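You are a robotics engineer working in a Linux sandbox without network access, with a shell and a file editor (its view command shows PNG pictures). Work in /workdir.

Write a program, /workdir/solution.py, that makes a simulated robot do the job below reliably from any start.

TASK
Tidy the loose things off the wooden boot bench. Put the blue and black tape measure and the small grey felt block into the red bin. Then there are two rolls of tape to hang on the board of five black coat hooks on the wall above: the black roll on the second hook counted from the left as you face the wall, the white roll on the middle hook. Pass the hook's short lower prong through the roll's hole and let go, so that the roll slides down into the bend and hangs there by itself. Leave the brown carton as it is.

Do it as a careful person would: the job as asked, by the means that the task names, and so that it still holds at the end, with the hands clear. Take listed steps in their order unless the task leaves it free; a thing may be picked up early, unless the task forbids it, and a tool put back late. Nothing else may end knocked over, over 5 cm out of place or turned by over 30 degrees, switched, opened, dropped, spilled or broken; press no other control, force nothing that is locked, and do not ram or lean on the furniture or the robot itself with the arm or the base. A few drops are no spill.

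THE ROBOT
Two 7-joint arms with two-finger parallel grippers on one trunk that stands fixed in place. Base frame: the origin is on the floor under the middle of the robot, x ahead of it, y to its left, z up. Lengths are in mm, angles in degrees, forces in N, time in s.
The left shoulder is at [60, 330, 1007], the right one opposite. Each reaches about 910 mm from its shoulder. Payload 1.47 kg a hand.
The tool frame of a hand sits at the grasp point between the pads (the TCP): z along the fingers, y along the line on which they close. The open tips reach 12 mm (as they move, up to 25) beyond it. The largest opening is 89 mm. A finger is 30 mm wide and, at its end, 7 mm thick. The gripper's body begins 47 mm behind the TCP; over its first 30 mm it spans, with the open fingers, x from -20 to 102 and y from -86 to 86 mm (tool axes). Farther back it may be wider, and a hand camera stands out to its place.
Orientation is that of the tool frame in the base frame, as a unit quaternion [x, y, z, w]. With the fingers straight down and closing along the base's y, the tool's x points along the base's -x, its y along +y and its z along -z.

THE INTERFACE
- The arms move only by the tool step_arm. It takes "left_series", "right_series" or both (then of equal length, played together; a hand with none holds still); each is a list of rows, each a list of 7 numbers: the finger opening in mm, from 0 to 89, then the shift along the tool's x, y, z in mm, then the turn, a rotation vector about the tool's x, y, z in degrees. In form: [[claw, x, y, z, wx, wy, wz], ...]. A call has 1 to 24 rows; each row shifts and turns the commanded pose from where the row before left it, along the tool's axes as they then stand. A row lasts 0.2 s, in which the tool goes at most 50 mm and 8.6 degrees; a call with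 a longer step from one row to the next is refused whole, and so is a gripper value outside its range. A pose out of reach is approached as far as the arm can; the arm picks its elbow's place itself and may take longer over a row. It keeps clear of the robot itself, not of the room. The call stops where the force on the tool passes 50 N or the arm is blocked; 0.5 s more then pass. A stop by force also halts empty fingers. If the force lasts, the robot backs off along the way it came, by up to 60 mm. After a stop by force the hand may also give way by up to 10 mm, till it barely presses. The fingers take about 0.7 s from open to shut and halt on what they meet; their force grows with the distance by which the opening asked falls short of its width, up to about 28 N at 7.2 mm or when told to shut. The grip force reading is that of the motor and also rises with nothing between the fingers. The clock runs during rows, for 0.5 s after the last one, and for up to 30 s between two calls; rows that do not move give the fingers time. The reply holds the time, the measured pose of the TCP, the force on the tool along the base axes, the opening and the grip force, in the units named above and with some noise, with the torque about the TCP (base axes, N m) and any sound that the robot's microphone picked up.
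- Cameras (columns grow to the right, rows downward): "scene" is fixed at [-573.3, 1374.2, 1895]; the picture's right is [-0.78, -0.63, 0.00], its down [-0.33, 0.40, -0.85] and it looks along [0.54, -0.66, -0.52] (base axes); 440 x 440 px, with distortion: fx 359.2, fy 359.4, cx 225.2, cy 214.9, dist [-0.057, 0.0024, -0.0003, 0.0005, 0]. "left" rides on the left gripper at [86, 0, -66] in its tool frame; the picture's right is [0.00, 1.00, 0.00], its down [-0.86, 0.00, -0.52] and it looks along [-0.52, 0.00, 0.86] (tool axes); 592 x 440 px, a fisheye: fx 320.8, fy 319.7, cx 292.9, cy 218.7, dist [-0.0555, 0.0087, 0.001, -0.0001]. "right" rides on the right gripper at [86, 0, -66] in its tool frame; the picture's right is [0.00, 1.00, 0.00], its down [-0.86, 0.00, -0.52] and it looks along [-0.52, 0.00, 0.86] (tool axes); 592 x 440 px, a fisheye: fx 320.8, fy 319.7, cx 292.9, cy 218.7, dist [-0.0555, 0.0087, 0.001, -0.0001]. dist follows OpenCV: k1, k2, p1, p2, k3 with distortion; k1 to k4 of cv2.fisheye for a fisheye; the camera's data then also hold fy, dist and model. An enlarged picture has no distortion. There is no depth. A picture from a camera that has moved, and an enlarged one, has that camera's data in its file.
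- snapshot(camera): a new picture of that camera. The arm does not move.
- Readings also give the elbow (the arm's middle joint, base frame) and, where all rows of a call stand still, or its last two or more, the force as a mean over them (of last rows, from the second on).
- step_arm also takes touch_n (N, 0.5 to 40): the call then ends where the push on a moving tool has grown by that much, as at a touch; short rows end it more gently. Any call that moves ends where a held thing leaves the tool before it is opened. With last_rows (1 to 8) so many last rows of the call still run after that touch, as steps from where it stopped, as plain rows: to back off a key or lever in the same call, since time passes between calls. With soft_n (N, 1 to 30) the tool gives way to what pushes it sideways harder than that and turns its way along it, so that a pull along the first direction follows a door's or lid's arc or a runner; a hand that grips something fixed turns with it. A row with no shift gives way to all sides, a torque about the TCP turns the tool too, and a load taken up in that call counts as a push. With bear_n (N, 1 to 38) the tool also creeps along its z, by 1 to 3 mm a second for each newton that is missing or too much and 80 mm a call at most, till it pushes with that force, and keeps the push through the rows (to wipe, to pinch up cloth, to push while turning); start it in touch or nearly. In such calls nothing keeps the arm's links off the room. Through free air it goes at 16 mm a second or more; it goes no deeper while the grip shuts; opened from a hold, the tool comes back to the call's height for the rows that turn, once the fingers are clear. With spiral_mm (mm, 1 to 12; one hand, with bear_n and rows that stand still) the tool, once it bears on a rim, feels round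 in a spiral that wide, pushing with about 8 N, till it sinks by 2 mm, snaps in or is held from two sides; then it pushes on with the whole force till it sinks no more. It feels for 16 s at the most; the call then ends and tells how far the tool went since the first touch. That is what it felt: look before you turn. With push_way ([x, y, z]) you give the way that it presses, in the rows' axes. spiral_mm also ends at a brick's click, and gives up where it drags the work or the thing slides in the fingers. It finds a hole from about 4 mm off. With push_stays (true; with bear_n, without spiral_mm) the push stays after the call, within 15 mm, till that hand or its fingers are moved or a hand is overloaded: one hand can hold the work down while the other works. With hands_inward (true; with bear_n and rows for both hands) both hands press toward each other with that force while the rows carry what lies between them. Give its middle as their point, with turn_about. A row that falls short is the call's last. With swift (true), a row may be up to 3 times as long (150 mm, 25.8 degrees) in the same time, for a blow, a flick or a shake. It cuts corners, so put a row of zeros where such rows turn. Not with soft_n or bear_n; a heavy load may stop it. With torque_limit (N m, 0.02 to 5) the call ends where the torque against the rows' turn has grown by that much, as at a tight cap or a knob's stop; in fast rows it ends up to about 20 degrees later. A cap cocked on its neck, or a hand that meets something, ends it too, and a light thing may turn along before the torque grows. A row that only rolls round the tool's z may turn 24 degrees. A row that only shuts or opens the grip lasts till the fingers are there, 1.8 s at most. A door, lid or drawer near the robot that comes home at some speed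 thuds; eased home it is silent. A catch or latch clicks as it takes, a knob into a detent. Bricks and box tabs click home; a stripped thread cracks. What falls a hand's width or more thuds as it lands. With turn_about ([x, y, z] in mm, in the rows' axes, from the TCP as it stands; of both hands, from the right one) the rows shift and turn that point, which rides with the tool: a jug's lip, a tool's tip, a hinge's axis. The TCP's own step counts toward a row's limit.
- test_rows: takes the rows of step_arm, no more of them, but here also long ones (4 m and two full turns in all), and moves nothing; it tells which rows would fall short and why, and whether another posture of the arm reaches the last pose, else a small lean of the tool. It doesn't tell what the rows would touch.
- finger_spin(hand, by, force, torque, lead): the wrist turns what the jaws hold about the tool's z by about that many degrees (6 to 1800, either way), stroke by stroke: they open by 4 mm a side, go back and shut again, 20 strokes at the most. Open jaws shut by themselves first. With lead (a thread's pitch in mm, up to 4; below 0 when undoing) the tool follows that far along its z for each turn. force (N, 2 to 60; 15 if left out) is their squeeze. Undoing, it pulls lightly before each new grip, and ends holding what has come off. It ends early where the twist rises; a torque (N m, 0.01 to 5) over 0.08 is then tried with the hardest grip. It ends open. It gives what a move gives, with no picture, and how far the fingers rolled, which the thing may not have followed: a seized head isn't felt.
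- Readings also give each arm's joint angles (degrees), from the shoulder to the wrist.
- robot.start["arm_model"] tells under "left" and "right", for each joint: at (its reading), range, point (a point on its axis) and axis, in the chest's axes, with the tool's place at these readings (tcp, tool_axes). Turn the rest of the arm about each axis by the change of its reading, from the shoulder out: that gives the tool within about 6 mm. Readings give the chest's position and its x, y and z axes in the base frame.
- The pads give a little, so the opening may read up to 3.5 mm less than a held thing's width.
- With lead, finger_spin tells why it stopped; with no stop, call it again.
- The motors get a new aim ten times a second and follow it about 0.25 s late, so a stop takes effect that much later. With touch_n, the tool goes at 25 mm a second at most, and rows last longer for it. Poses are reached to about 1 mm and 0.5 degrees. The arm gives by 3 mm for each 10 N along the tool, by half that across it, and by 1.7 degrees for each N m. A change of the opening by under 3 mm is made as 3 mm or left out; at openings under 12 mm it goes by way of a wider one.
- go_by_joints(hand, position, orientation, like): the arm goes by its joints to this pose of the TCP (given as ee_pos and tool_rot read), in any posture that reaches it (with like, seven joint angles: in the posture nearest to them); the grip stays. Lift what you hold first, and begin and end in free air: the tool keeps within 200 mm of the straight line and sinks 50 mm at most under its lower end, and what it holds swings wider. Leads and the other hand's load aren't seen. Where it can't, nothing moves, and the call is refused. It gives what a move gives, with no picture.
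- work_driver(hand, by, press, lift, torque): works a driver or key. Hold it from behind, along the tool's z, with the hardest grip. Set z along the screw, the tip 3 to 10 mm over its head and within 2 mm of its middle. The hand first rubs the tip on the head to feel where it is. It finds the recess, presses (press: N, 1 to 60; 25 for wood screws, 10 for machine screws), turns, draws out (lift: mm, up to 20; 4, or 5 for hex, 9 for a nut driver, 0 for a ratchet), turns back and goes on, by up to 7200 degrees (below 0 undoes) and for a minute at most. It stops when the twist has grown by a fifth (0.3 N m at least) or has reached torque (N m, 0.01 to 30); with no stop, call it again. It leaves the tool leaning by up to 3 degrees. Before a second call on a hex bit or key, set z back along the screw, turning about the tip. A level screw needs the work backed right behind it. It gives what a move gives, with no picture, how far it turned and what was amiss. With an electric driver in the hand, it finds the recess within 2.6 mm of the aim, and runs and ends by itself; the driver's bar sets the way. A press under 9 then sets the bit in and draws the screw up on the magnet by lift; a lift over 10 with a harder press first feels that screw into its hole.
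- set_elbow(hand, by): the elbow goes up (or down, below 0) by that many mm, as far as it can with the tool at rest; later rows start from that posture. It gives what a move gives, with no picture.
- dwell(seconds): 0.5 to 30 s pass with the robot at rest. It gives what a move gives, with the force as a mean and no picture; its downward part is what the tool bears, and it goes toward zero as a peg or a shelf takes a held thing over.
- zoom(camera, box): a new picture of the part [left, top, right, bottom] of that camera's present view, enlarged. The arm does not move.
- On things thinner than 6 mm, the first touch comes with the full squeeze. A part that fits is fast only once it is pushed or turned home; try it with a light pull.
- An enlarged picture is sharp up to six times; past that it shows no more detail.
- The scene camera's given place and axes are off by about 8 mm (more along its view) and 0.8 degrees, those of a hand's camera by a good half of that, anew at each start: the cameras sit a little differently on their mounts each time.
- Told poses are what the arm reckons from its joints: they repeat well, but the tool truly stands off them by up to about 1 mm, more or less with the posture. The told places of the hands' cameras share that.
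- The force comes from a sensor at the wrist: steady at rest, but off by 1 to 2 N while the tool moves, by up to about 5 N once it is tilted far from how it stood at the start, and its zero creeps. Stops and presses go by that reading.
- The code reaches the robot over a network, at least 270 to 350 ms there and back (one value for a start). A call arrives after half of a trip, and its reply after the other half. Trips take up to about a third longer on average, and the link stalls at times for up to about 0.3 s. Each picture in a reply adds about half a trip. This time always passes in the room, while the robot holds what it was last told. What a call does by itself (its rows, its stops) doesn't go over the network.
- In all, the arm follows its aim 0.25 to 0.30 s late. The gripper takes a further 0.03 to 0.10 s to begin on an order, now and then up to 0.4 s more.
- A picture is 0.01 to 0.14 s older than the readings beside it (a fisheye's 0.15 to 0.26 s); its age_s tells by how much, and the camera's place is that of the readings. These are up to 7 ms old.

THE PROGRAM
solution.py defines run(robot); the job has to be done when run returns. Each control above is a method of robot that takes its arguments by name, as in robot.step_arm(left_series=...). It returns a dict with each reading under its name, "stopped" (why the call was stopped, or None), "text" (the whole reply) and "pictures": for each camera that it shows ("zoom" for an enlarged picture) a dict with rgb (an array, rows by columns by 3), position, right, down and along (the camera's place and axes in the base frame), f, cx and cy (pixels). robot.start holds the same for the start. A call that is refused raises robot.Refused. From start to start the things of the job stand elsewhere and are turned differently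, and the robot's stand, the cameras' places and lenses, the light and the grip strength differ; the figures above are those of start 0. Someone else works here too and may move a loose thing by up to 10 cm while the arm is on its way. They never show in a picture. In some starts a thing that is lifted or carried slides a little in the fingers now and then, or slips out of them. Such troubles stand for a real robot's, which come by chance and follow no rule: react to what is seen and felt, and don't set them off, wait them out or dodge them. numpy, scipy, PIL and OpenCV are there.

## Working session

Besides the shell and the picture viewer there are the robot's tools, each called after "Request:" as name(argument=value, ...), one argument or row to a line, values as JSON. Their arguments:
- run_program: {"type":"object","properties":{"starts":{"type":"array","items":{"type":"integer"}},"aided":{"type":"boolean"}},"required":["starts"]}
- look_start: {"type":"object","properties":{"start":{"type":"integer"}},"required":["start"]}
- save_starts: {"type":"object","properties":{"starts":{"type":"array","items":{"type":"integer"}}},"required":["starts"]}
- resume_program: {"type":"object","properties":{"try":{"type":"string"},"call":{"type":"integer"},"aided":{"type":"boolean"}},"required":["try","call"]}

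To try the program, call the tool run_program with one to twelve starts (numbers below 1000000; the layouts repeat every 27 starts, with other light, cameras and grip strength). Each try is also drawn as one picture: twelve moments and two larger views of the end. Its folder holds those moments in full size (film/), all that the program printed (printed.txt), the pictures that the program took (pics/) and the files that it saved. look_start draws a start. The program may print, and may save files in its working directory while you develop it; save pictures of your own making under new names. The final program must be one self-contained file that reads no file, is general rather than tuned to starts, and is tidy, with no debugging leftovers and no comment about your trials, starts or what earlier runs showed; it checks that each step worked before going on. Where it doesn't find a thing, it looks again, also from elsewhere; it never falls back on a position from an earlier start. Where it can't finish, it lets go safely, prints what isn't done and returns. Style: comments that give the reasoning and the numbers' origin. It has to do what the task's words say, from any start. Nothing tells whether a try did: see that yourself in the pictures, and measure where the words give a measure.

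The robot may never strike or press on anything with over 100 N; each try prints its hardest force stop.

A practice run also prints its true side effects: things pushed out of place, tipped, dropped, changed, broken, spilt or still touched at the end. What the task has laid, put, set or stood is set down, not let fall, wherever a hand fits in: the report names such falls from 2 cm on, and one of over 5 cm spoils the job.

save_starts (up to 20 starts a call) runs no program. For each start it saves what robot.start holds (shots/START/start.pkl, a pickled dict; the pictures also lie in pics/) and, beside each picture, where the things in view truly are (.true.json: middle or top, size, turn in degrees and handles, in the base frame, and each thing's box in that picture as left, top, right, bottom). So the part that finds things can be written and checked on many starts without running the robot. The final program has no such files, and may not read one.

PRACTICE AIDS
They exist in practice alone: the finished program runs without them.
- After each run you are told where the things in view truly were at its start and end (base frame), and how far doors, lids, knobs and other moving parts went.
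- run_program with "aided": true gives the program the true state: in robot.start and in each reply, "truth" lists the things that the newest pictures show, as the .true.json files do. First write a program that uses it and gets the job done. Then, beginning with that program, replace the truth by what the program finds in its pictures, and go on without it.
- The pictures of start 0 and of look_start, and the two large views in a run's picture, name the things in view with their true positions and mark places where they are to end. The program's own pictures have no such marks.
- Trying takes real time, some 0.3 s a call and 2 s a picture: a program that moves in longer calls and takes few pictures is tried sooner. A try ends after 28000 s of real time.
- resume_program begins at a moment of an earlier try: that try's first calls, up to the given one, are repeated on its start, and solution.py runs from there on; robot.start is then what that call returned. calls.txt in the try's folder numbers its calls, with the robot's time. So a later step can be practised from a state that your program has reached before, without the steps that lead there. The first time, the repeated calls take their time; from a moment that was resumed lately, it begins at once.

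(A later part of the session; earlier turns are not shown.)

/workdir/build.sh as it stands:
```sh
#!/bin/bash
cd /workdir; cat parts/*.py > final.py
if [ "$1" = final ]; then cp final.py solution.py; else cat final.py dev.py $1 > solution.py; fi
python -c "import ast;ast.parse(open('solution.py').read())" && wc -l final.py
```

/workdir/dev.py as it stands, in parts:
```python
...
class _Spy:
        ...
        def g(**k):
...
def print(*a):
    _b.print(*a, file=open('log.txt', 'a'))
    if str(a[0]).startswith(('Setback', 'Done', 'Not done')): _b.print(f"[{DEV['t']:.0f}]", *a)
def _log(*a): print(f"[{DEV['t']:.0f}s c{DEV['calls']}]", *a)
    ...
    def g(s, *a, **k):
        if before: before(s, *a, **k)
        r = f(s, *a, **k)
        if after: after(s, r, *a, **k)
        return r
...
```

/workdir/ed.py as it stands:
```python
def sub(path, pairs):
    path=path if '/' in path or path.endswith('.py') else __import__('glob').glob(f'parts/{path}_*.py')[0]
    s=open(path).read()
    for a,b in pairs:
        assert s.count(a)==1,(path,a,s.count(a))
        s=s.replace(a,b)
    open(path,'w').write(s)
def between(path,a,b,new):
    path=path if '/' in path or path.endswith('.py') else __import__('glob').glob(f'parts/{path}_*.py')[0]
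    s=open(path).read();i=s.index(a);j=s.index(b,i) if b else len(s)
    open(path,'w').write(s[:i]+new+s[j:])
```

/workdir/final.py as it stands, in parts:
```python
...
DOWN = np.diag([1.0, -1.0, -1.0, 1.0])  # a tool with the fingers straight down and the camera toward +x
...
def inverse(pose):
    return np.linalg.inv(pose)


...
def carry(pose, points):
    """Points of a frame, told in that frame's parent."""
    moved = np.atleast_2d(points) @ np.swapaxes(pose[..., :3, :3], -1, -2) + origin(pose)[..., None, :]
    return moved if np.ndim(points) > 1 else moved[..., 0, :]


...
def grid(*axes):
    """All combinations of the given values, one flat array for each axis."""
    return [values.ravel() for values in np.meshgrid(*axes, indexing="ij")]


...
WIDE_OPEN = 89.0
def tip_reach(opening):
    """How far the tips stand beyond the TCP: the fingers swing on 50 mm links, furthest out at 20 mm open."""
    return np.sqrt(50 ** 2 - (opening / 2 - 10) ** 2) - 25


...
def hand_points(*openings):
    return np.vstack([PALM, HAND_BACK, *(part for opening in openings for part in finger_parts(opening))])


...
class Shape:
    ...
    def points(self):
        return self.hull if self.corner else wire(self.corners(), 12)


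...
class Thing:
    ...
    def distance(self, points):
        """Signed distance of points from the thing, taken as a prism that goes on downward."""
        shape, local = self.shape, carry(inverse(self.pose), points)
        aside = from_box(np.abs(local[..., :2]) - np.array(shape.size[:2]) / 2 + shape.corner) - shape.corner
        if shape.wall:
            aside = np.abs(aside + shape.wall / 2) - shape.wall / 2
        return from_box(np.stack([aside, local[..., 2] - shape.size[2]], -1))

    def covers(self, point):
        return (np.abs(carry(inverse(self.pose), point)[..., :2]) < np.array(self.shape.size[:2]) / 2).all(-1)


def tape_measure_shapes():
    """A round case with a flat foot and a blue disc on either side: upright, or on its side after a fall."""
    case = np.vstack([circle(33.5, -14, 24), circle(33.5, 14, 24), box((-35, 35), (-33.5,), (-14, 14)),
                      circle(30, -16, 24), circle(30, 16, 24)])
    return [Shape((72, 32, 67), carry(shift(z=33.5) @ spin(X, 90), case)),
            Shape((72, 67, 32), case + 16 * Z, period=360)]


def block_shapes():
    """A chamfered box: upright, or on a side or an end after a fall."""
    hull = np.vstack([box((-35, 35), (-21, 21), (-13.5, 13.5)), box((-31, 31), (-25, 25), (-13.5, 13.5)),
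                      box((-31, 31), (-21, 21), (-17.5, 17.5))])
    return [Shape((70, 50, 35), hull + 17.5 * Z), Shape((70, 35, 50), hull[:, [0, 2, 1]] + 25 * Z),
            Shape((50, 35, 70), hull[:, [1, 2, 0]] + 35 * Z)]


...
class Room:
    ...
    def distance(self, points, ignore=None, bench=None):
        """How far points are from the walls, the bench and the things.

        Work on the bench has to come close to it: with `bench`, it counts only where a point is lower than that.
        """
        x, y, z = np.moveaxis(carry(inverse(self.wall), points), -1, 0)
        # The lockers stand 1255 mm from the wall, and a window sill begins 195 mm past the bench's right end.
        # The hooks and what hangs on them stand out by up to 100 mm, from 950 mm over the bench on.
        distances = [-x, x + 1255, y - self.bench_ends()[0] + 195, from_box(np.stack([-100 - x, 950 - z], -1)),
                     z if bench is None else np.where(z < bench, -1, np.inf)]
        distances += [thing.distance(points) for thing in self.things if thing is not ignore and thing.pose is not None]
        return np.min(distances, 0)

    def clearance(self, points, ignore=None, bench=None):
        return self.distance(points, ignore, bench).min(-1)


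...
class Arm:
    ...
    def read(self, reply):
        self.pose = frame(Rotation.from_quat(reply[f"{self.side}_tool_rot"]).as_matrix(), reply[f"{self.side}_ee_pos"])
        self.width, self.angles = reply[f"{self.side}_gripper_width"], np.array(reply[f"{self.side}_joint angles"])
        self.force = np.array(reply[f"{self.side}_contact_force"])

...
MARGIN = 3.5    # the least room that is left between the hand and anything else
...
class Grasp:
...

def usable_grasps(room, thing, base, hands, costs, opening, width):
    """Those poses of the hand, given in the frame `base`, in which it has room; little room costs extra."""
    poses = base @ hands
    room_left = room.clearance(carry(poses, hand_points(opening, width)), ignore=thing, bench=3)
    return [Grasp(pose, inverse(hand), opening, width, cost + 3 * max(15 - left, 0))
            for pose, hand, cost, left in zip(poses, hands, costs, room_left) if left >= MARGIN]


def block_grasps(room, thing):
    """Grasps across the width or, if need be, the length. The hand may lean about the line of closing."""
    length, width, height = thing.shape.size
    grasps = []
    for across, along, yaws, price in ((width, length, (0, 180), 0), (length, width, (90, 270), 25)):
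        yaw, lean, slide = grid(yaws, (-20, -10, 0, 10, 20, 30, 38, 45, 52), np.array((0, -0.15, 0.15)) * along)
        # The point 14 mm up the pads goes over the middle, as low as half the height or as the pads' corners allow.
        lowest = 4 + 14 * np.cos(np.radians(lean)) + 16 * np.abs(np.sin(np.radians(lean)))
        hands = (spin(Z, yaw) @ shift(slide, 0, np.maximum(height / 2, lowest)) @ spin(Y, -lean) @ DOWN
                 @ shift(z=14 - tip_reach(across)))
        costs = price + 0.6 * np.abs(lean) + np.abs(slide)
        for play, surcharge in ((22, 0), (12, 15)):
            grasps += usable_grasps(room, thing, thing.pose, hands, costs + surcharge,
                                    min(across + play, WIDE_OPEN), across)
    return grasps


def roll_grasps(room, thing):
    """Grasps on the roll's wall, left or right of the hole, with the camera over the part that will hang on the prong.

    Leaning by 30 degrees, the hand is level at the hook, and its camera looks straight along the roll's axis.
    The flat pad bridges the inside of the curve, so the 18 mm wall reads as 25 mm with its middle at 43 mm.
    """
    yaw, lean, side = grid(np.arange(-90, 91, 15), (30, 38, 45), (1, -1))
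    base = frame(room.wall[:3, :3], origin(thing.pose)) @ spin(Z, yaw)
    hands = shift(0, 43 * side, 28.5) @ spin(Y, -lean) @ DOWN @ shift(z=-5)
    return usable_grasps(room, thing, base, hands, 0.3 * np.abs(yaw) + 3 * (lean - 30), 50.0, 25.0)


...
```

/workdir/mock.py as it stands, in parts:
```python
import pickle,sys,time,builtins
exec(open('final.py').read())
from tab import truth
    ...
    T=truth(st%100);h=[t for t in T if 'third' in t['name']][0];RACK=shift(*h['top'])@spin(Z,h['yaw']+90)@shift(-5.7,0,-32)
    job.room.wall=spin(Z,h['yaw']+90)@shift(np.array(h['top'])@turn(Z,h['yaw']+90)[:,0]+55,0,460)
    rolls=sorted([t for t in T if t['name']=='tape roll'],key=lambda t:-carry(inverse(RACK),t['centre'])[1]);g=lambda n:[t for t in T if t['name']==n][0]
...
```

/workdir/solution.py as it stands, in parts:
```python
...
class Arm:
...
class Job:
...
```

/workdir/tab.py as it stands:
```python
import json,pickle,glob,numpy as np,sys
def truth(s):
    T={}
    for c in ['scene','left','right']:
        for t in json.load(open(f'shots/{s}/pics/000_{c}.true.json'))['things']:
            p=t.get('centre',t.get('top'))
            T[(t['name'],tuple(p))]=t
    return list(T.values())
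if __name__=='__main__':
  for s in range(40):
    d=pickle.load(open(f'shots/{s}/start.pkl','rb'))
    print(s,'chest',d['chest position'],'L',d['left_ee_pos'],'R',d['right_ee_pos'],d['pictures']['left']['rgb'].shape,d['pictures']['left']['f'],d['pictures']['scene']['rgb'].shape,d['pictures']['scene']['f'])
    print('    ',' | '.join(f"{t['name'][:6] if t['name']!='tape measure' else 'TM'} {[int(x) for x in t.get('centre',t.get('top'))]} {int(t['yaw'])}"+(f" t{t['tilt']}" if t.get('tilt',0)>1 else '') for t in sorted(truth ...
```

```bash
cd /workdir && python - <<'EOF'
from ed import *
sub('b',[("""        # The lockers stand 1255 mm from the wall, and a window sill begins 195 mm past the bench's right end.
""","""        # The wall reflects the bench's colour, so it may stand 6 mm nearer than it looks.
        # The lockers stand 1255 mm from it, and a window sill begins 195 mm past the bench's right end.
"""),("distances = [-x, x + 1255,","distances = [-6 - x, x + 1255,")])
import glob
f=[p for p in glob.glob('parts/*.py') if 'def block_grasps' in open(p).read()][0];print(f)
between(f,"def usable_grasps","def roll_grasps",'''def usable_grasps(room, thing, base, hands, costs, opening, width, cant=0):
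    """Those poses of the hand, given in the frame `base`, in which it has room; little room costs extra.

    If the hand is canted toward one finger, the thing tilts with it as the pads close on it.
    """
    poses = base @ hands @ spin(X, cant)
    room_left = room.clearance(carry(poses, hand_points(opening, width)), ignore=thing, bench=3)
    return [Grasp(pose, inverse(hand), opening, width, cost + 3 * max(15 - left, 0))
            for pose, hand, cost, left in zip(poses, hands, costs, room_left) if left >= MARGIN]


def block_grasps(room, thing):
    """Grasps across the width or, if need be, the length. The hand may lean about the line of closing.

    The fingers' links bulge out 80 mm over the tips. Canting by 10 degrees keeps them 14 mm further from the wall.
    """
    length, width, height = thing.shape.size
    grasps = []
    for across, along, yaws, price in ((width, length, (0, 180), 0), (length, width, (90, 270), 25)):
        yaw, lean, slide, cant = grid(yaws, (-20, -10, 0, 10, 20, 30, 38, 45, 52), np.array((0, -0.15, 0.15)) * along,
                                      (0, -10, 10))
        # The point 14 mm up the pads goes over the middle, as low as half the height or as the pads' corners allow.
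        lowest = (4 + 14 * np.cos(np.radians(lean)) + 16 * np.abs(np.sin(np.radians(lean)))
                  + (across / 2 + 18) * np.abs(np.sin(np.radians(cant))))
        hands = (spin(Z, yaw) @ shift(slide, 0, np.maximum(height / 2, lowest)) @ spin(Y, -lean) @ DOWN
                 @ shift(z=14 - tip_reach(across)))
        costs = price + 0.6 * np.abs(lean) + np.abs(slide) + 7 * np.abs(cant)
        for play, surcharge in ((22, 0), (12, 15)):
            grasps += usable_grasps(room, thing, thing.pose, hands, costs + surcharge,
                                    min(across + play, WIDE_OPEN), across, cant)
    return grasps


''')
EOF
./build.sh final; cat > mc.py <<'EOF'
import sys,time,numpy as np
from tab import truth
A={};B={}
exec(open('final_030.py').read(),A);exec(open('final.py').read(),B)
R=np.random.default_rng(0);res=[];tt=[0,0]
for st in range(27):
    T=truth(st);h=[t for t in T if 'third' in t['name']][0];g=lambda n:[t for t in T if t['name']==n][0]
    for rep in range(14):
        which=rep%2;yaw=h['yaw']+90;n=A['turn'](A['Z'],yaw)[:,0]
        a=np.radians(yaw+R.uniform(-80,80));off=R.uniform(40,100)*np.array([np.cos(a),np.sin(a),0]);out=[]
        for k,M in enumerate((A,B)):
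            shift,spin,Z,Thing=M['shift'],M['spin'],M['Z'],M['Thing']
            P=lambda t:shift(*t['centre'][:2],460)@spin(Z,t['yaw'])
            wall=spin(Z,yaw)@shift(np.array(h['top'])@n+55+2,0,460)
            th=[Thing('bin','',[],M['BIN'],P(g('parts bin')))]+[Thing('r','',[],M['ROLL'],P(t)) for t in T if t['name']=='tape roll']
            tm=Thing('tm','',[],M['tape_measure_shapes']()[0],P(g('tape measure')));bl=Thing('bl','',[],M['block_shapes']()[0],P(g('felt block')))
            t=(tm,bl)[which];t.pose=shift(*off)@t.pose
            room=M['Room'](th+([tm,bl] if which==0 else [bl]),wall);room.benched[:]=True
            pts=M['carry'](t.pose,t.shape.points());dw=-M['carry'](M['inverse'](wall),pts)[:,0].max()-2
            if dw<5 or min(o.distance(pts).min() for o in room.things if o is not t)<5 or th[0].covers(t.pose[:3,3]): break
            t0=time.time();G=M['block_grasps'](room,t);tt[k]+=time.time()-t0
            out.append(min([x.cost for x in G],default=np.nan))
            if k: out.append(min([x.cost for x in G if abs(x.pose[2,1])<0.05],default=np.nan))
        else: res.append((st,which,dw,*out))
res=np.array(res);np.set_printoptions(precision=0,suppress=True,linewidth=200)
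print(len(res),'infeasible old/new/new without cant',np.isnan(res[:,3:]).sum(0),'time',np.array(tt)/len(res)*1000,'cant chosen',(res[:,4]<np.nan_to_num(res[:,5],nan=999)).sum())
print(res[np.isnan(res[:,3:]).any(1)|(res[:,4]<res[:,5])])
EOF
python mc.py
```

```text
parts/h_grasps.py
1660 final.py
267 infeasible old/new/new without cant [1 1 2] time [ 92. 276.] cant chosen 1
[[  8.   1.  51.  60. 101.  nan]
 [ 16.   1.  31.  nan  nan  nan]]
```

```bash
cd /workdir && ./build.sh && sed -i 's/^\( *\)(0, -10, 10))$/\1(-10, 10))/' solution.py && grep -n "(-10, 10))" solution.py && cat >> solution.py <<'EOF'
_g0 = Arm.grip
def _grip(s, o):
    _g0(s, o)
    if o == 0: _log('shut', s.width, 'F', s.force)
Arm.grip = _grip
Job.hang = lambda s, r: None
EOF
```

```text
1660 final.py
1172:                                      (-10, 10))
```

Request:
run_program(
  starts=[810012,3,8,16,21],
  aided=true,
)

```text
start 810012: the program ran to its end; ended at 131 s after 57 calls; force stops 0; side effects: none; picture: runs/045_start810012/film.png
truly, at the start (base frame, mm): tape measure middle [607.0, 320.0, 493.0], turned -75.0 degrees; parts bin middle [509.0, 65.0, 490.0], turned 35.0 degrees; felt block middle [390.0, 519.0, 477.0], turned 139.0 degrees; tape roll middle [134.0, 700.0, 480.0], turned -45.0 degrees; second coat hooks hook top [180.0, 732.0, 1568.0], turned -45.0 degrees; tape roll middle [233.0, 601.0, 480.0], turned -45.0 degrees; third coat hooks hook top [279.0, 633.0, 1568.0], turned -45.0 degrees
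truly, at the end (base frame, mm): tape measure middle [481.0, 102.0, 497.0], turned -85.0 degrees; parts bin middle [509.0, 65.0, 490.0], turned 35.0 degrees; felt block middle [543.0, 47.0, 481.0], turned 98.0 degrees; tape roll middle [134.0, 700.0, 480.0], turned -45.0 degrees; second coat hooks hook top [180.0, 732.0, 1568.0], turned -45.0 degrees; tape roll middle [233.0, 601.0, 480.0], turned -45.0 degrees; third coat hooks hook top [279.0, 633.0, 1568.0], turned -45.0 degrees
[131] Done.

start 3: the program ran to its end; ended at 116 s after 54 calls; force stops 0; side effects: none; picture: runs/045_start3/film.png
truly, at the start (base frame, mm): tape measure middle [453.0, -124.0, 493.0], turned 53.0 degrees; parts bin middle [453.0, -433.0, 490.0], turned -118.0 degrees; felt block middle [643.0, -70.0, 477.0], turned -65.0 degrees; tape roll middle [590.0, 350.0, 480.0], turned -90.0 degrees; second coat hooks hook top [645.0, 340.0, 1568.0], turned -90.0 degrees; tape roll middle [590.0, 210.0, 480.0], turned -90.0 degrees; third coat hooks hook top [645.0, 200.0, 1568.0], turned -90.0 degrees
truly, at the end (base frame, mm): tape measure middle [494.0, -455.0, 497.0], turned 62.0 degrees; parts bin middle [453.0, -433.0, 490.0], turned -118.0 degrees; felt block middle [440.0, -433.0, 481.0], turned -118.0 degrees; tape roll middle [590.0, 350.0, 480.0], turned -90.0 degrees; second coat hooks hook top [645.0, 340.0, 1568.0], turned -90.0 degrees; tape roll middle [590.0, 210.0, 480.0], turned -90.0 degrees; third coat hooks hook top [645.0, 200.0, 1568.0], turned -90.0 degrees
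[116] Done.

start 8: the program ran to its end; ended at 102 s after 50 calls; force stops 0; side effects: none; picture: runs/045_start8/film.png
truly, at the start (base frame, mm): tape measure middle [406.0, -22.0, 493.0], turned -68.0 degrees; parts bin middle [562.0, -342.0, 490.0], turned -38.0 degrees; felt block middle [566.0, 75.0, 477.0], turned -93.0 degrees; tape roll middle [590.0, 350.0, 480.0], turned -90.0 degrees; second coat hooks hook top [645.0, 340.0, 1568.0], turned -90.0 degrees; tape roll middle [590.0, 210.0, 480.0], turned -90.0 degrees; third coat hooks hook top [645.0, 200.0, 1568.0], turned -90.0 degrees
truly, at the end (base frame, mm): tape measure middle [530.0, -382.0, 497.0], turned -98.0 degrees; parts bin middle [562.0, -342.0, 490.0], turned -38.0 degrees; felt block middle [588.0, -313.0, 481.0], turned -97.0 degrees; tape roll middle [590.0, 350.0, 480.0], turned -90.0 degrees; second coat hooks hook top [645.0, 340.0, 1568.0], turned -90.0 degrees; tape roll middle [590.0, 210.0, 480.0], turned -90.0 degrees; third coat hooks hook top [645.0, 200.0, 1568.0], turned -90.0 degrees
[102] Done.

start 16: the program ran to its end; ended at 111 s after 53 calls; force stops 0; side effects: none; picture: runs/045_start16/film.png
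truly, at the start (base frame, mm): tape measure middle [613.0, -96.0, 493.0], turned 179.0 degrees; parts bin middle [539.0, -315.0, 490.0], turned 175.0 degrees; felt block middle [508.0, 219.0, 477.0], turned -178.0 degrees; tape roll middle [540.0, 500.0, 480.0], turned -90.0 degrees; second coat hooks hook top [595.0, 490.0, 1568.0], turned -90.0 degrees; tape roll middle [540.0, 360.0, 480.0], turned -90.0 degrees; third coat hooks hook top [595.0, 350.0, 1568.0], turned -90.0 degrees
truly, at the end (base frame, mm): tape measure middle [524.0, -359.0, 497.0], turned 142.0 degrees; parts bin middle [539.0, -315.0, 490.0], turned 175.0 degrees; felt block middle [555.0, -277.0, 481.0], turned -155.0 degrees; tape roll middle [540.0, 500.0, 480.0], turned -90.0 degrees; second coat hooks hook top [595.0, 490.0, 1568.0], turned -90.0 degrees; tape roll middle [540.0, 360.0, 480.0], turned -90.0 degrees; third coat hooks hook top [595.0, 350.0, 1568.0], turned -90.0 degrees
[111] Done.

start 21: the program ran to its end; ended at 207 s after 92 calls; force stops 0; side effects: none; picture: runs/045_start21/film.png
truly, at the start (base frame, mm): tape measure middle [372.0, -139.0, 493.0], turned 157.0 degrees; parts bin middle [419.0, -349.0, 490.0], turned 113.0 degrees; felt block middle [592.0, -132.0, 477.0], turned -120.0 degrees; tape roll middle [540.0, 300.0, 480.0], turned -90.0 degrees; second coat hooks hook top [595.0, 290.0, 1568.0], turned -90.0 degrees; tape roll middle [540.0, 160.0, 480.0], turned -90.0 degrees; third coat hooks hook top [595.0, 150.0, 1568.0], turned -90.0 degrees
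truly, at the end (base frame, mm): tape measure middle [372.0, -367.0, 497.0], turned 173.0 degrees; parts bin middle [419.0, -349.0, 490.0], turned 113.0 degrees; felt block middle [438.0, -325.0, 481.0], turned -84.0 degrees; tape roll middle [540.0, 300.0, 480.0], turned -90.0 degrees; second coat hooks hook top [595.0, 290.0, 1568.0], turned -90.0 degrees; tape roll middle [540.0, 160.0, 480.0], turned -90.0 degrees; third coat hooks hook top [595.0, 150.0, 1568.0], turned -90.0 degrees
[90] Setback: the felt block slipped out of the fingers.
[133] Setback: the felt block slipped out of the fingers.
[207] Done.
```

```bash
cd /workdir && for s in 810012 3 8 16 21; do echo "== $s"; grep -E "plan|shut|feel|in hand|Setback|STOPPED" runs/045_start$s/log.txt | cut -c1-150; done
```

```text
== 810012
[0s c0] plan tape measure left at [608.2 308.7 502.7] lean 31 yaw 52 open 44 cost 146 held [-7.4 -0.  45.1] tests 0 cpu 3
[20s c7] plan tape measure left at [613.4 305.3 502.7] lean 31 yaw 56 open 54 cost 130 held [-7.4 -0.  45.1] tests 0 cpu 6
[30s c11] feel False off [-0.7 -0.4  0.1] F [0.1 0.8 0.2]
[32s c12] shut 32.0 F [0.4 0.  2.9]
[34s c14] in hand: slid [-0.1 -0.4  0.4] tilt 8
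[41s c19] in hand: slid [ 0.1 -1.3  0.2] tilt 1
[53s c25] feel True off [ 0.3 -0.3 12.1] F [-0.1  0.2 -3. ]
[56s c28] plan felt block left at [372.9 534.2 495.9] lean 22 yaw 179 open 89.0 cost 107 held [10.9  0.  34.2] tests 0 cpu 15
[74s c33] plan felt block left at [388.  518.4 495.9] lean 22 yaw -179 open 89.0 cost 107 held [10.9  0.  34.2] tests 0 cpu 18
[87s c37] feel False off [0.4 0.1 0.8] F [-0.2  0.4 -0.1]
[88s c38] shut 73.1 F [-0.1  0.3 -0.3]
[91s c40] in hand: slid [-0.7  0.5  2.1] tilt 1
[98s c44] in hand: slid [-0.5  1.   0.9] tilt 10
[108s c48] feel True off [-0.4  0.4 18. ] F [-0.4  0.4  0.1]
== 3
[0s c0] plan tape measure right at [ 453.9 -125.6  504.1] lean 10 yaw 52 open 54 cost 70 held [ 0.  -0.  44.1] tests 0 cpu 3
[19s c7] feel False off [ 1.1 -0.1  0.2] F [0.3 0.  0. ]
[21s c8] shut 31.9 F [ 0.1 -0.5 -0.1]
[24s c10] in hand: slid [ 2.8 -1.6 32.2] tilt 10
[30s c13] in hand: slid [ 2.9 -0.3 32.9] tilt 1
[41s c19] feel True off [-0.5 -0.2 44.9] F [ 0.2 -0.1 -2.6]
[44s c22] plan felt block right at [640.7 -71.3 495.9] lean 22 yaw -160 open 89.0 cost 107 held [10.9  0.  34.2] tests 0 cpu 9
[67s c29] feel False off [-0.8  0.4 -1.5] F [ 0.   0.1 -0.4]
[69s c30] shut 73.2 F [0.2 0.  0.1]
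[72s c32] in hand: slid [-2.   2.4 -1.2] tilt 0
[80s c37] in hand: slid [-0.9  1.6  2.2] tilt 7
[95s c45] feel True off [ 0.1 -0.5 17.1] F [ 0.  -0.2 -0.7]
== 8
[0s c0] plan tape measure right at [408.7 -24.6 504.1] lean 10 yaw 111 open 54 cost 70 held [ 0.  -0.  44.1] tests 0 cpu 3
[21s c8] feel False off [1.5 1.2 0.2] F [ 0.  -0.2  0.1]
[22s c9] shut 32.0 F [-1.3 -0.8  3.4]
[25s c11] in hand: slid [-1.   0.1 -0.4] tilt 9
[31s c14] in hand: slid [-1.4 -0.2 -1.3] tilt 1
[43s c20] feel True off [-1.2 -0.9 11.3] F [-0.1 -0.1 -2.7]
[46s c23] plan felt block right at [564.   76.4 494.2] lean 10 yaw 86 open 72 cost 70 held [ 0.  -0.  34.2] tests 0 cpu 8
[65s c31] feel False off [0.3 0.3 0.3] F [-0.1 -0.1  0. ]
[67s c32] shut 53.5 F [0. 0. 0.]
[70s c34] in hand: slid [-2.1  0.2 -0.1] tilt 0
[77s c37] in hand: slid [-1.9 -0.6  0.3] tilt 10
[87s c42] feel True off [-0.1 -0.3 16.1] F [-0.3 -0.2 -0.6]
== 16
[0s c0] plan tape measure right at [598.9 -92.3 503.5] lean 22 yaw -178 open 54 cost 93 held [ 1.3 -0.  45.8] tests 0 cpu 3
[13s c6] plan tape measure right at [605.1 -95.1 503.5] lean 22 yaw -179 open 54 cost 93 held [ 1.3 -0.  45.8] tests 0 cpu 5
[21s c8] feel False off [ 0.8 -0.4  1. ] F [-0.3 -0.4  0.5]
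[22s c9] shut 32.0 F [ 1.  -0.1  2.2]
[25s c11] in hand: slid [25.7 -3.9 40.3] tilt 3
[31s c15] in hand: slid [26.8 -3.  40.7] tilt 7
[41s c21] feel True off [ 0.5 -0.2 60.5] F [ 0.2 -0.2 -3. ]
[44s c24] plan felt block right at [502.5 220.1 498.3] lean 22 yaw -174 open 72 cost 82 held [10.3  0.  37. ] tests 0 cpu 16
[72s c32] feel False off [ 0.  -0.4 -1.4] F [-0.1  0.   0.2]
[74s c33] shut 53.6 F [0.1 0.1 0.4]
[76s c35] in hand: slid [-0.4 -1.1 -0.7] tilt 1
[82s c38] in hand: slid [-0.4 -0.4 -0.7] tilt 10
[95s c44] feel True off [-0.8  0.6 14.8] F [-0.2 -0.2 -0.3]
== 21
[0s c0] plan tape measure right at [ 378.8 -141.1  504.1] lean 10 yaw -21 open 54 cost 70 held [ 0.  -0.  44.1] tests 0 cpu 3
[17s c7] plan tape measure right at [ 370.3 -137.2  504.1] lean 10 yaw -28 open 54 cost 70 held [ 0.  -0.  44.1] tests 0 cpu 6
[27s c11] feel False off [-0.  -0.2 -0.3] F [ 0.1 -0.3 -0.1]
[29s c12] shut 31.9 F [0.1 0.2 5.8]
[31s c14] in hand: slid [ 1.4 -0.9 -0.5] tilt 10
[38s c18] in hand: slid [ 1.8 -0.3 -0.4] tilt 1
[50s c24] feel True off [-0.1  0.2 18.8] F [ 0.1  0.  -2.8]
[53s c27] plan felt block right at [ 599.6 -129.7  494. ] lean 14 yaw 155 open 89.0 cost 104 held [ 5.2  0.  33.6] tests 0 cpu 14
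[72s c33] plan felt block right at [ 591.5 -132.2  494. ] lean 14 yaw 151 open 89.0 cost 105 held [ 5.2  0.  33.6] tests 0 cpu 16
[80s c35] feel False off [-0.6  1.3  1.1] F [ 0.1  0.3 -0.3]
[82s c36] shut 73.2 F [-0.2  0.4  1.4]
[84s c38] in hand: slid [-1.5 -1.3  2.6] tilt 1
   STOPPED step_arm stopped in row 4 (right hand): the held thing left the tool; the commanded pose is now the measured one
Setback: the felt block slipped out of the fingers.
[99s c46] plan felt block right at [ 576.  -165.5  497. ] lean 14 yaw 105 open 57 cost 118 held [-5.7 -0.  38.6] tests 0 cpu 26
[115s c50] plan felt block right at [ 579.4 -177.4  498.6] lean 22 yaw 107 open 57 cost 105 held [ 9.8 -0.  37.5] tests 0 cpu 28
[125s c53] feel False off [-0.9  1.5  0.1] F [-0.6  0.  -0.4]
[127s c54] shut 35.2 F [-0.3  0.1 -0.5]
[129s c56] in hand: slid [-0.5  0.7 -2. ] tilt 99
   STOPPED step_arm stopped in row 2 (right hand): the held thing left the tool; the commanded pose is now the measured one
Setback: the felt block slipped out of the fingers.
[140s c62] plan felt block right at [ 537.3 -184.8  496.6] lean 14 yaw -59 open 72 cost 86 held [ 5.5 -0.  38.1] tests 0 cpu 32
[161s c71] feel False off [ 1.  -0.6 -0.7] F [-0.4  0.3 -0.5]
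[163s c72] shut 53.2 F [-0.3  0.3 -0.2]
[166s c74] in hand: slid [ 1.3  0.6 -0.5] tilt 0
[171s c78] in hand: slid [ 1.5  0.4 -0.1] tilt 10
[183s c84] feel True off [-0.3 -0.  15.7] F [-0.2  0.  -0.9]
```

```bash
cd /workdir && python - <<'EOF'
from ed import *
sub('h',[("""    If the hand is canted toward one finger, the thing tilts with it as the pads close on it.
""","""    `cant` tilts the hand toward one finger. The thing may tilt along as the pads close, or else it rocks back onto
    its underside when it is let go.
"""),("""    The fingers' links bulge out 80 mm over the tips. Canting by 10 degrees keeps them 14 mm further from the wall.
""","""    The fingers' links bulge out 80 mm over the tips. As a last resort, a cant of 10 degrees gains them 14 mm of room.
"""),("7 * np.abs(cant)","12 * np.abs(cant)")])
EOF
./build.sh final; awk 'length>120' final.py
(python mock.py "range(0,14)" > m1.txt 2>&1 & python mock.py "range(14,27)" > m2.txt 2>&1; wait); cat m1.txt m2.txt | cut -c1-200
```

```text
1661 final.py
0 ok [] t 285 swings [11, 4] low 18 cpu 34 out 0 [(38,623),(51,636),(116,0),(116,0)] ta:l0 ta:l0 fe:l0 fe:l10 bl:l4 bl:l4 wh:l27 wh:l27
1 ok [] t 282 swings [7, 1] low 20 cpu 40 out 0 [(45,623),(55,606),(116,0),(116,0)] ta:r0 ta:r0 fe:r0 fe:r0 bl:l0 bl:l0 wh:l0 wh:l0
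2 ok [] t 298 swings [8, 2] low 15 cpu 40 out 0 [(52,645),(35,601),(116,0),(154,0)] ta:r0 ta:r0 fe:r25 fe:r25 bl:l0 bl:l0 wh:l0 wh:l0 ~ ~
3 ok [] t 279 swings [4, 1] low 44 cpu 24 out 0 [(43,623),(51,606),(124,0),(151,0)] ta:r0 ta:r0 fe:r44 fe:r44 bl:l0 bl:l0 wh:l0 wh:l0
4 ok [] t 282 swings [5, 0] low 40 cpu 25 out 0 [(38,623),(54,606),(160,0),(132,0)] ta:r0 ta:r0 fe:r0 fe:r0 bl:l0 bl:l0 wh:l0 wh:l0
5 ok [] t 268 swings [4, 1] low 9 cpu 21 out 0 [(35,623),(29,638),(117,0),(116,0)] ta:r0 ta:r0 fe:r22 fe:r25 bl:l0 bl:l0 wh:l0 wh:l0
6 ok [] t 281 swings [4, 2] low 27 cpu 26 out 0 [(41,623),(54,616),(176,0),(141,0)] ta:r0 ta:r0 fe:r12 fe:r12 bl:l0 bl:l0 wh:l0 wh:l0
7 ok [] t 286 swings [5, 2] low 34 cpu 27 out 0 [(37,623),(44,638),(154,0),(139,0)] ta:r0 ta:r0 fe:r6 fe:r6 bl:l0 bl:l0 wh:l0 wh:l0
8 ok [] t 263 swings [1, 0] low 43 cpu 23 out 0 [(48,623),(48,638),(116,0),(122,0)] ta:r0 ta:r0 fe:r6 fe:r6 bl:l0 bl:l0 wh:l0 wh:l0
9 ok [] t 270 swings [2, 0] low 25 cpu 20 out 0 [(35,623),(58,640),(116,0),(145,0)] ta:r0 ta:r0 fe:r53 fe:r67 bl:l0 bl:l0 wh:l0 wh:l0
10 ok [] t 269 swings [5, 1] low 17 cpu 22 out 0 [(41,623),(27,638),(137,0),(116,0)] ta:r0 ta:r0 fe:r6 fe:r6 bl:l0 bl:l0 wh:l0 wh:l0
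11 ok [] t 276 swings [4, 1] low 33 cpu 25 out 0 [(50,623),(52,606),(125,0),(200,0)] ta:r0 ta:r0 fe:r37 fe:r37 bl:l50 bl:l50 wh:l45 wh:l45 ~
12 ok [] t 282 swings [6, 4] low 11 cpu 25 out 0 [(37,619),(57,634),(116,0),(115,0)] ta:l207 ta:l195 fe:l38 fe:l38 bl:l0 bl:l0 wh:l27 wh:l27
13 ok [] t 274 swings [3, 0] low 30 cpu 20 out 0 [(42,623),(63,636),(117,0),(147,0)] ta:r0 ta:r0 fe:r6 fe:r0 bl:l0 bl:l0 wh:l0 wh:l0
[171.  137.8   2.    0.7] [368.4 300.5   5.    3.8]
14 ok [] t 274 swings [4, 0] low 56 cpu 29 out 0 [(33,623),(49,631),(163,0),(137,0)] ta:r0 ta:r0 fe:r25 fe:r25 bl:l0 bl:l0 wh:l0 wh:l0
15 ok [] t 284 swings [9, 3] low 20 cpu 30 out 0 [(111,997),(32,610),(116,0),(143,0)] ta:l0 ta:l0 fe:l0 fe:l0 ~ ~ bl:l0 bl:l0 wh:l14 wh:l14
16 ok [] t 268 swings [5, 1] low -11 cpu 25 out 0 [(40,623),(61,641),(116,0),(116,0)] ta:r23 ta:r23 fe:r23 fe:r23 bl:l0 bl:l0 wh:l0 wh:l0
17 ok [] t 313 swings [10, 2] low 9 cpu 40 out 0 [(104,684),(56,638),(136,0),(116,0)] ta:r0 ta:r0 fe:r23 fe:r30 bl:l0 bl:l0 wh:r0 wh:r0
18 ok [] t 273 swings [5, 2] low 22 cpu 29 out 0 [(33,623),(39,636),(116,0),(116,0)] ta:r0 ta:r0 fe:r0 fe:r0 bl:l0 bl:l0 wh:l0 wh:l0
19 ok [] t 282 swings [4, 2] low 31 cpu 22 out 0 [(64,623),(53,606),(122,0),(134,0)] ta:r0 ta:r0 fe:r0 fe:r0 ~ bl:l0 bl:l0 wh:l0 wh:l0
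20 ok [] t 272 swings [9, 4] low 35 cpu 19 out 0 [(38,623),(36,606),(116,0),(116,0)] ta:r0 ta:r0 fe:r0 fe:r0 bl:l0 bl:l0 wh:l0 wh:l0
21 ok [] t 278 swings [4, 2] low 26 cpu 26 out 0 [(33,623),(36,606),(116,0),(116,0)] ta:r0 ta:r0 fe:r44 fe:r44 bl:l0 bl:l0 wh:l0 ~ wh:l0
22 ok [] t 284 swings [6, 5] low 16 cpu 25 out 0 [(73,665),(32,675),(121,0),(115,0)] ta:r0 ta:r0 fe:r12 fe:r12 bl:r74 bl:r67 wh:r0 wh:r0
23 ok [] t 300 swings [5, 1] low 5 cpu 29 out 0 [(45,623),(59,661),(126,0),(116,0)] ta:l12 ta:l12 fe:r0 fe:r0 bl:l0 bl:l0 wh:l0 wh:l0
24 ok [] t 350 swings [6, 1] low 20 cpu 51 out 0 [(44,623),(78,602),(177,0),(118,0)] ta:r0 ta:r0 NOWAY felt block fe:l44 ~ fe:l44 fe:r0 fe:r0 bl:l0 bl:l0 wh:l0 wh:l0
25 ok [] t 287 swings [9, 2] low 17 cpu 32 out 0 [(47,623),(62,634),(116,0),(116,0)] ta:r0 ta:r0 fe:r31 fe:r31 bl:l0 bl:l0 wh:l0 wh:l0
26 ok [] t 296 swings [9, 2] low 17 cpu 28 out 0 [(39,620),(60,606),(116,0),(116,0)] ta:r70 ta:r58 fe:r0 fe:r0 bl:l0 bl:l0 wh:r0 wh:r0
[174.9 140.6   2.    0.7] [367.1 251.9   5.    5.4]
```

Request:
save_starts(
  starts=[810012],
)

```text
shots/810012: start.pkl, pics/000_scene.true.json, pics/000_right.true.json, pics/000_left.true.json
```

```bash
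cd /workdir && sed -e "s/exec(open('final.py').read())/import os;exec(open(os.environ['SRC']).read())/" -e "s/\[:,0\]+55,0,460)/[:,0]+55+float(os.environ['ERR']),0,460)/" mock.py > mock2.py && 
( for e in 0 3 -4; do echo "old err $e"; SRC=final_030.py ERR=$e python mock2.py "[12,26,9,22]" | cut -c1-200; done > m1.txt 2>&1 &
for e in 3 -4 -8; do echo "new err $e"; SRC=final.py ERR=$e python mock2.py "[12,26,9,22]" | cut -c1-200; done > m2.txt 2>&1; wait ); cat m1.txt m2.txt; grep -h "plan tape" runs/031_start{1011,2010}/log.txt runs/02[78]_start{66,93,120}/log.txt 2>/dev/null | cut -c1-150
```

```text
old err 0
12 ok [] t 294 swings [9, 4] low 14 cpu 28 out 0 [(33,620),(63,621),(116,0),(115,0)] ta:l84 ta:l71 fe:l38 fe:l34 bl:l4 bl:l4 wh:l27 wh:l27
26 ok [] t 299 swings [7, 3] low 28 cpu 26 out 0 [(40,622),(60,606),(130,0),(119,0)] ta:r49 ta:r44 fe:r0 fe:r0 bl:l0 bl:l0 wh:r0 wh:r0
9 ok [] t 269 swings [4, 1] low 25 cpu 18 out 0 [(35,623),(58,640),(116,0),(116,0)] ta:r0 ta:r0 fe:r38 fe:r39 bl:l0 bl:l0 wh:l0 wh:l0
22 ok [] t 283 swings [5, 6] low 16 cpu 26 out 0 [(73,666),(38,640),(122,0),(113,0)] ta:r0 ta:r0 fe:r12 fe:r12 bl:r74 bl:r75 wh:r0 wh:r0
[186.2 159.8   2.1   0.7] [321.9 298.3   4.    2.3]
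old err 3
12 ok [] t 282 swings [7, 4] low 14 cpu 27 out 0 [(33,620),(63,609),(116,0),(115,0)] ta:l66 ta:l62 fe:l31 fe:l38 bl:l0 bl:l0 wh:l27 wh:l27
26 ok [] t 302 swings [9, 3] low 26 cpu 25 out 0 [(40,622),(60,606),(116,0),(116,0)] ta:r40 ta:r35 fe:r0 fe:r0 bl:l0 bl:l0 wh:r0 wh:r0
9 ok [] t 267 swings [2, 1] low 38 cpu 20 out 0 [(35,623),(56,640),(122,0),(125,0)] ta:r0 ta:r0 fe:r38 fe:r38 bl:l0 bl:l0 wh:l0 wh:l0
22 ok [] t 282 swings [5, 5] low 16 cpu 27 out 0 [(71,663),(38,640),(122,0),(113,0)] ta:r0 ta:r0 fe:r22 fe:r12 bl:r74 bl:r75 wh:r0 wh:r0
[183.2 160.1   2.    0.7] [300.4 298.3   5.    1.6]
old err -4
Setback: no way was found to take the tape measure where it belongs.
Setback: no way was found to take the tape measure where it belongs.
Setback: no way was found to take the tape measure where it belongs.
12 MISSING ['tm'] t 228 swings [6, 2] low 17 cpu 23 out 0 [(58,606),(116,0),(115,0)] NOWAY tape measure NOWAY tape measure NOWAY tape measure NOWAY tape measure NOWAY tape measure NOWAY tape measure f
26 ok [] t 302 swings [11, 3] low 26 cpu 29 out 0 [(39,620),(60,606),(116,0),(116,0)] ta:r64 ta:r52 fe:r0 fe:r0 bl:l0 bl:l0 wh:r0 wh:r0 ~
9 ok [] t 272 swings [5, 2] low 36 cpu 19 out 0 [(35,623),(58,640),(116,0),(116,0)] ta:r0 ta:r0 fe:r47 fe:r43 bl:l0 bl:l0 wh:l0 wh:l0
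22 ok [] t 288 swings [9, 4] low 16 cpu 25 out 0 [(73,665),(32,675),(116,0),(116,0)] ta:r0 ta:r0 fe:r12 fe:r12 bl:r74 bl:r67 wh:r0 wh:r0
[182.3 154.9   1.9   0.6] [298.5 259.1   4.    2. ]
new err 3
12 ok [] t 282 swings [7, 2] low 18 cpu 26 out 0 [(41,616),(56,606),(116,0),(116,0)] ta:l192 ta:l75 ta:l75 fe:l37 fe:l37 bl:l0 bl:l0 wh:l27 wh:l27
26 ok [] t 293 swings [7, 2] low 34 cpu 28 out 0 [(39,620),(60,606),(147,0),(116,0)] ta:r61 ta:r49 fe:r0 fe:r0 bl:l0 bl:l0 wh:r0 wh:r0
9 ok [] t 272 swings [4, 0] low 24 cpu 21 out 0 [(35,623),(58,640),(116,0),(138,0)] ta:r0 ta:r0 fe:r44 fe:r48 bl:l0 bl:l0 wh:l0 wh:l0
22 ok [] t 288 swings [7, 5] low 16 cpu 26 out 0 [(73,665),(32,675),(115,0),(116,0)] ta:r0 ta:r0 fe:r12 fe:r12 bl:r74 bl:r65 wh:r0 wh:r0
[178.1 151.3   2.    0.7] [323.8 300.5   6.    2.8]
new err -4
Setback: no way was found to take the tape measure where it belongs.
Setback: no way was found to take the tape measure where it belongs.
Setback: no way was found to take the tape measure where it belongs.
12 MISSING ['tm'] t 227 swings [6, 2] low 18 cpu 23 out 0 [(58,606),(116,0),(115,0)] NOWAY tape measure NOWAY tape measure NOWAY tape measure NOWAY tape measure NOWAY tape measure NOWAY tape measure f
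26 ok [] t 297 swings [11, 2] low 17 cpu 25 out 0 [(41,620),(60,606),(116,0),(116,0)] ta:r210 ta:r86 fe:r0 fe:r0 bl:l0 bl:l0 wh:r0 wh:r0
9 ok [] t 298 swings [10, 3] low 36 cpu 21 out 0 [(35,623),(58,648),(116,0),(116,0)] ta:r0 ta:r0 fe:r189 fe:r187 fe:r177 bl:l0 bl:l0 wh:l0 wh:l0
22 ok [] t 282 swings [4, 3] low 16 cpu 27 out 0 [(73,665),(31,663),(137,0),(116,0)] ta:r0 ta:r0 fe:r17 fe:r13 bl:r74 bl:r67 wh:r0 wh:r0
[186.3 154.3   1.8   0.7] [363.7 251.6   4.    3.5]
new err -8
Setback: no way was found to take the tape measure where it belongs.
Setback: no way was found to take the tape measure where it belongs.
Setback: no way was found to take the tape measure where it belongs.
12 MISSING ['tm'] t 236 swings [7, 3] low 18 cpu 23 out 0 [(59,606),(116,0),(136,0)] NOWAY tape measure NOWAY tape measure NOWAY tape measure NOWAY tape measure NOWAY tape measure NOWAY tape measure f
Setback: no way was found to take the tape measure where it belongs.
Setback: no way was found to take the tape measure where it belongs.
Setback: no way was found to take the tape measure where it belongs.
26 MISSING ['tm'] t 264 swings [11, 2] low 20 cpu 28 out 0 [(62,606),(116,0),(116,0)] NOWAY tape measure NOWAY tape measure NOWAY tape measure NOWAY tape measure NOWAY tape measure NOWAY tape measure 
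Setback: no way was found to take the felt block where it belongs.
Setback: no way was found to take the felt block where it belongs.
Setback: no way was found to take the felt block where it belongs.
9 MISSING ['bl'] t 250 swings [8, 2] low 36 cpu 21 out 0 [(35,623),(116,0),(116,0)] ta:r0 ta:r0 NOWAY felt block fe:r210 NOWAY felt block NOWAY felt block NOWAY felt block NOWAY felt block NOWAY felt 
22 ok [] t 282 swings [7, 3] low 24 cpu 23 out 0 [(61,631),(37,640),(116,0),(116,0)] ta:r0 ta:r0 fe:r22 fe:r22 ~ bl:r68 bl:r75 wh:r0 wh:r0
[191.9 161.2   1.9   0.7] [307.  259.6   5.    1.6]
[0s c0] plan tape measure left at [619.9 303.4 501. ] lean 45 yaw 57 open 54 cost 61 held [-16.1  -0.   42. ] tests 0 cpu 3
[18s c6] plan tape measure left at [611.4 299.8 501. ] lean 45 yaw 60 open 54 cost 60 held [-16.1  -0.   42. ] tests 0 cpu 5
[0s c0] plan tape measure left at [612.2 304.4 501. ] lean 45 yaw 58 open 54 cost 53 held [-16.1  -0.   42. ] tests 0 cpu 3
[43s c19] plan tape measure left at [603.1 320.1 497. ] lean 20 yaw 151 open 89.0 cost 64 held [ 6.9  0.  36.8] tests 0 cpu 7
[0s c0] plan tape measure left at [606.7 319.4 497. ] lean 20 yaw 150 open 89.0 cost 70 held [ 6.9  0.  36.8] tests 0 cpu 3
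```

```bash
cd /workdir && cat > mc2.py <<'EOF'
import sys,time
exec(open('final.py').read())
np.set_printoptions(precision=0,suppress=True,linewidth=220)
def fam(room,thing,slides,cants,skews,leans=(-20,-10,0,10,20,30,38,45,52)):
    length,width,height=thing.shape.size;best=-99
    for across,along,yaws in ((width,length,(0,180)),(length,width,(90,270))):
      for skew in skews:
        yaw,lean,slide,cant=grid(yaws,leans,np.array(slides)*along,cants)
        lowest=4+14*np.cos(np.radians(lean))+16*np.abs(np.sin(np.radians(lean)))+(across/2+18)*np.abs(np.sin(np.radians(cant)))
        hands=spin(Z,yaw)@shift(slide,0,np.maximum(height/2,lowest))@spin(Z,skew)@spin(Y,-lean)@DOWN@shift(z=14-tip_reach(across))@spin(X,cant)
        s=np.radians(abs(skew));need=across/np.cos(s)+32*np.tan(s)
        if need+10>89: continue
        P=carry(thing.pose@hands,hand_points(min(need+12,89),across))
        ok=(P[...,2].min(-1)>463)&(lean>-1)
        best=max(best,(700-P[...,0].max(-1))[ok].max())
    return best
F={'old':((0,-.15,.15),(0,),(0,)),'cant10':((0,-.15,.15),(0,-10,10),(0,)),'slide':((0,-.3,.3),(0,),(0,)),'cant+slide':((0,-.3,.3),(0,-10,10),(0,)),
   'cant20+slide':((0,-.3,.3),(0,-20,20),(0,)),'skew+slide':((0,-.3,.3),(0,),(0,-20,20)),'all':((0,-.3,.3),(0,-10,10),(0,-15,15))}
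TH=np.arange(0,91,10)
for name,shape in (('tm',tape_measure_shapes()[0]),('tm side',tape_measure_shapes()[1]),('block',block_shapes()[0]),('block side',block_shapes()[1])):
    print(name,'gap needed for 7.5 mm room; theta',TH)
    for k,f in F.items():
        o=[]
        for th in TH:
            t=Thing('','',[],shape,shift(0,0,460)@spin(Z,90+th));t.pose=shift(700-carry(t.pose,shape.hull)[:,0].max())@t.pose
            o.append(7.5-fam(None,t,*f))
        print(f'  {k:14}',np.array(o))
EOF
python mc2.py
```

```text
tm gap needed for 7.5 mm room; theta [ 0 10 20 30 40 50 60 70 80 90]
  old            [  8.  10.  12.  13.   3.  -3.  -7. -12. -15. -17.]
  cant10         [  8.   4.   7.   9.   2.  -4.  -9. -14. -18. -17.]
  slide          [  3.   5.   8.   8.  -3. -11. -17. -22. -26. -28.]
  cant+slide     [  3.  -0.   3.   4.  -4. -12. -19. -24. -29. -28.]
  cant20+slide   [  3.   2.  -3.   0.  -5. -14. -21. -28. -27. -28.]
  skew+slide     [  3.   5.   8.   4.  -6. -15. -24. -30. -26. -28.]
  all            [  3.  -0.   3.   3.  -7. -16. -25. -28. -29. -28.]
tm side gap needed for 7.5 mm room; theta [ 0 10 20 30 40 50 60 70 80 90]
  old            [-15. -13. -11.  -8.  -3.  -6. -10. -14. -16. -17.]
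  cant10         [-15. -19. -16. -12.  -8.  -9. -14. -18. -21. -17.]
  slide          [-25. -23. -21. -17. -11. -14. -20. -24. -26. -28.]
  cant+slide     [-25. -29. -25. -21. -15. -18. -24. -28. -32. -28.]
  cant20+slide   [-25. -26. -31. -26. -20. -22. -28. -33. -29. -28.]
  skew+slide     [-25. -23. -21. -17. -11. -14. -20. -24. -26. -28.]
  all            [-25. -29. -25. -21. -17. -25. -32. -34. -32. -28.]
block gap needed for 7.5 mm room; theta [ 0 10 20 30 40 50 60 70 80 90]
  old            [ -4.  -2.   0.   3.   4.  -2.  -7. -12. -15. -17.]
  cant10         [ -4.  -7.  -4.  -1.   2.  -4. -10. -15. -19. -17.]
  slide          [-12.  -9.  -7.  -3.  -3. -10. -16. -21. -25. -28.]
  cant+slide     [-12. -15. -11.  -7.  -5. -12. -19. -25. -29. -28.]
  cant20+slide   [-12. -12. -17. -12.  -7. -15. -23. -29. -27. -28.]
  skew+slide     [-12.  -9.  -7.  -3.  -9. -18. -25. -31. -25. -28.]
  all            [-12. -15. -11.  -7. -10. -19. -27. -30. -29. -28.]
block side gap needed for 7.5 mm room; theta [ 0 10 20 30 40 50 60 70 80 90]
  old            [  6.   8.  10.  12.   5.  -1.  -6. -11. -15. -17.]
  cant10         [  6.   2.   5.   7.   3.  -2.  -8. -14. -18. -17.]
  slide          [  0.   2.   5.   7.  -2.  -9. -15. -21. -25. -28.]
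  cant+slide     [  0.  -3.  -0.   3.  -3. -10. -17. -24. -28. -28.]
  cant20+slide   [  0.  -0.  -6.  -2.  -5. -12. -20. -27. -27. -28.]
  skew+slide     [  0.   2.   5.   4.  -5. -14. -23. -29. -25. -28.]
  all            [  0.  -3.  -0.   3.  -6. -16. -24. -28. -28. -28.]
```

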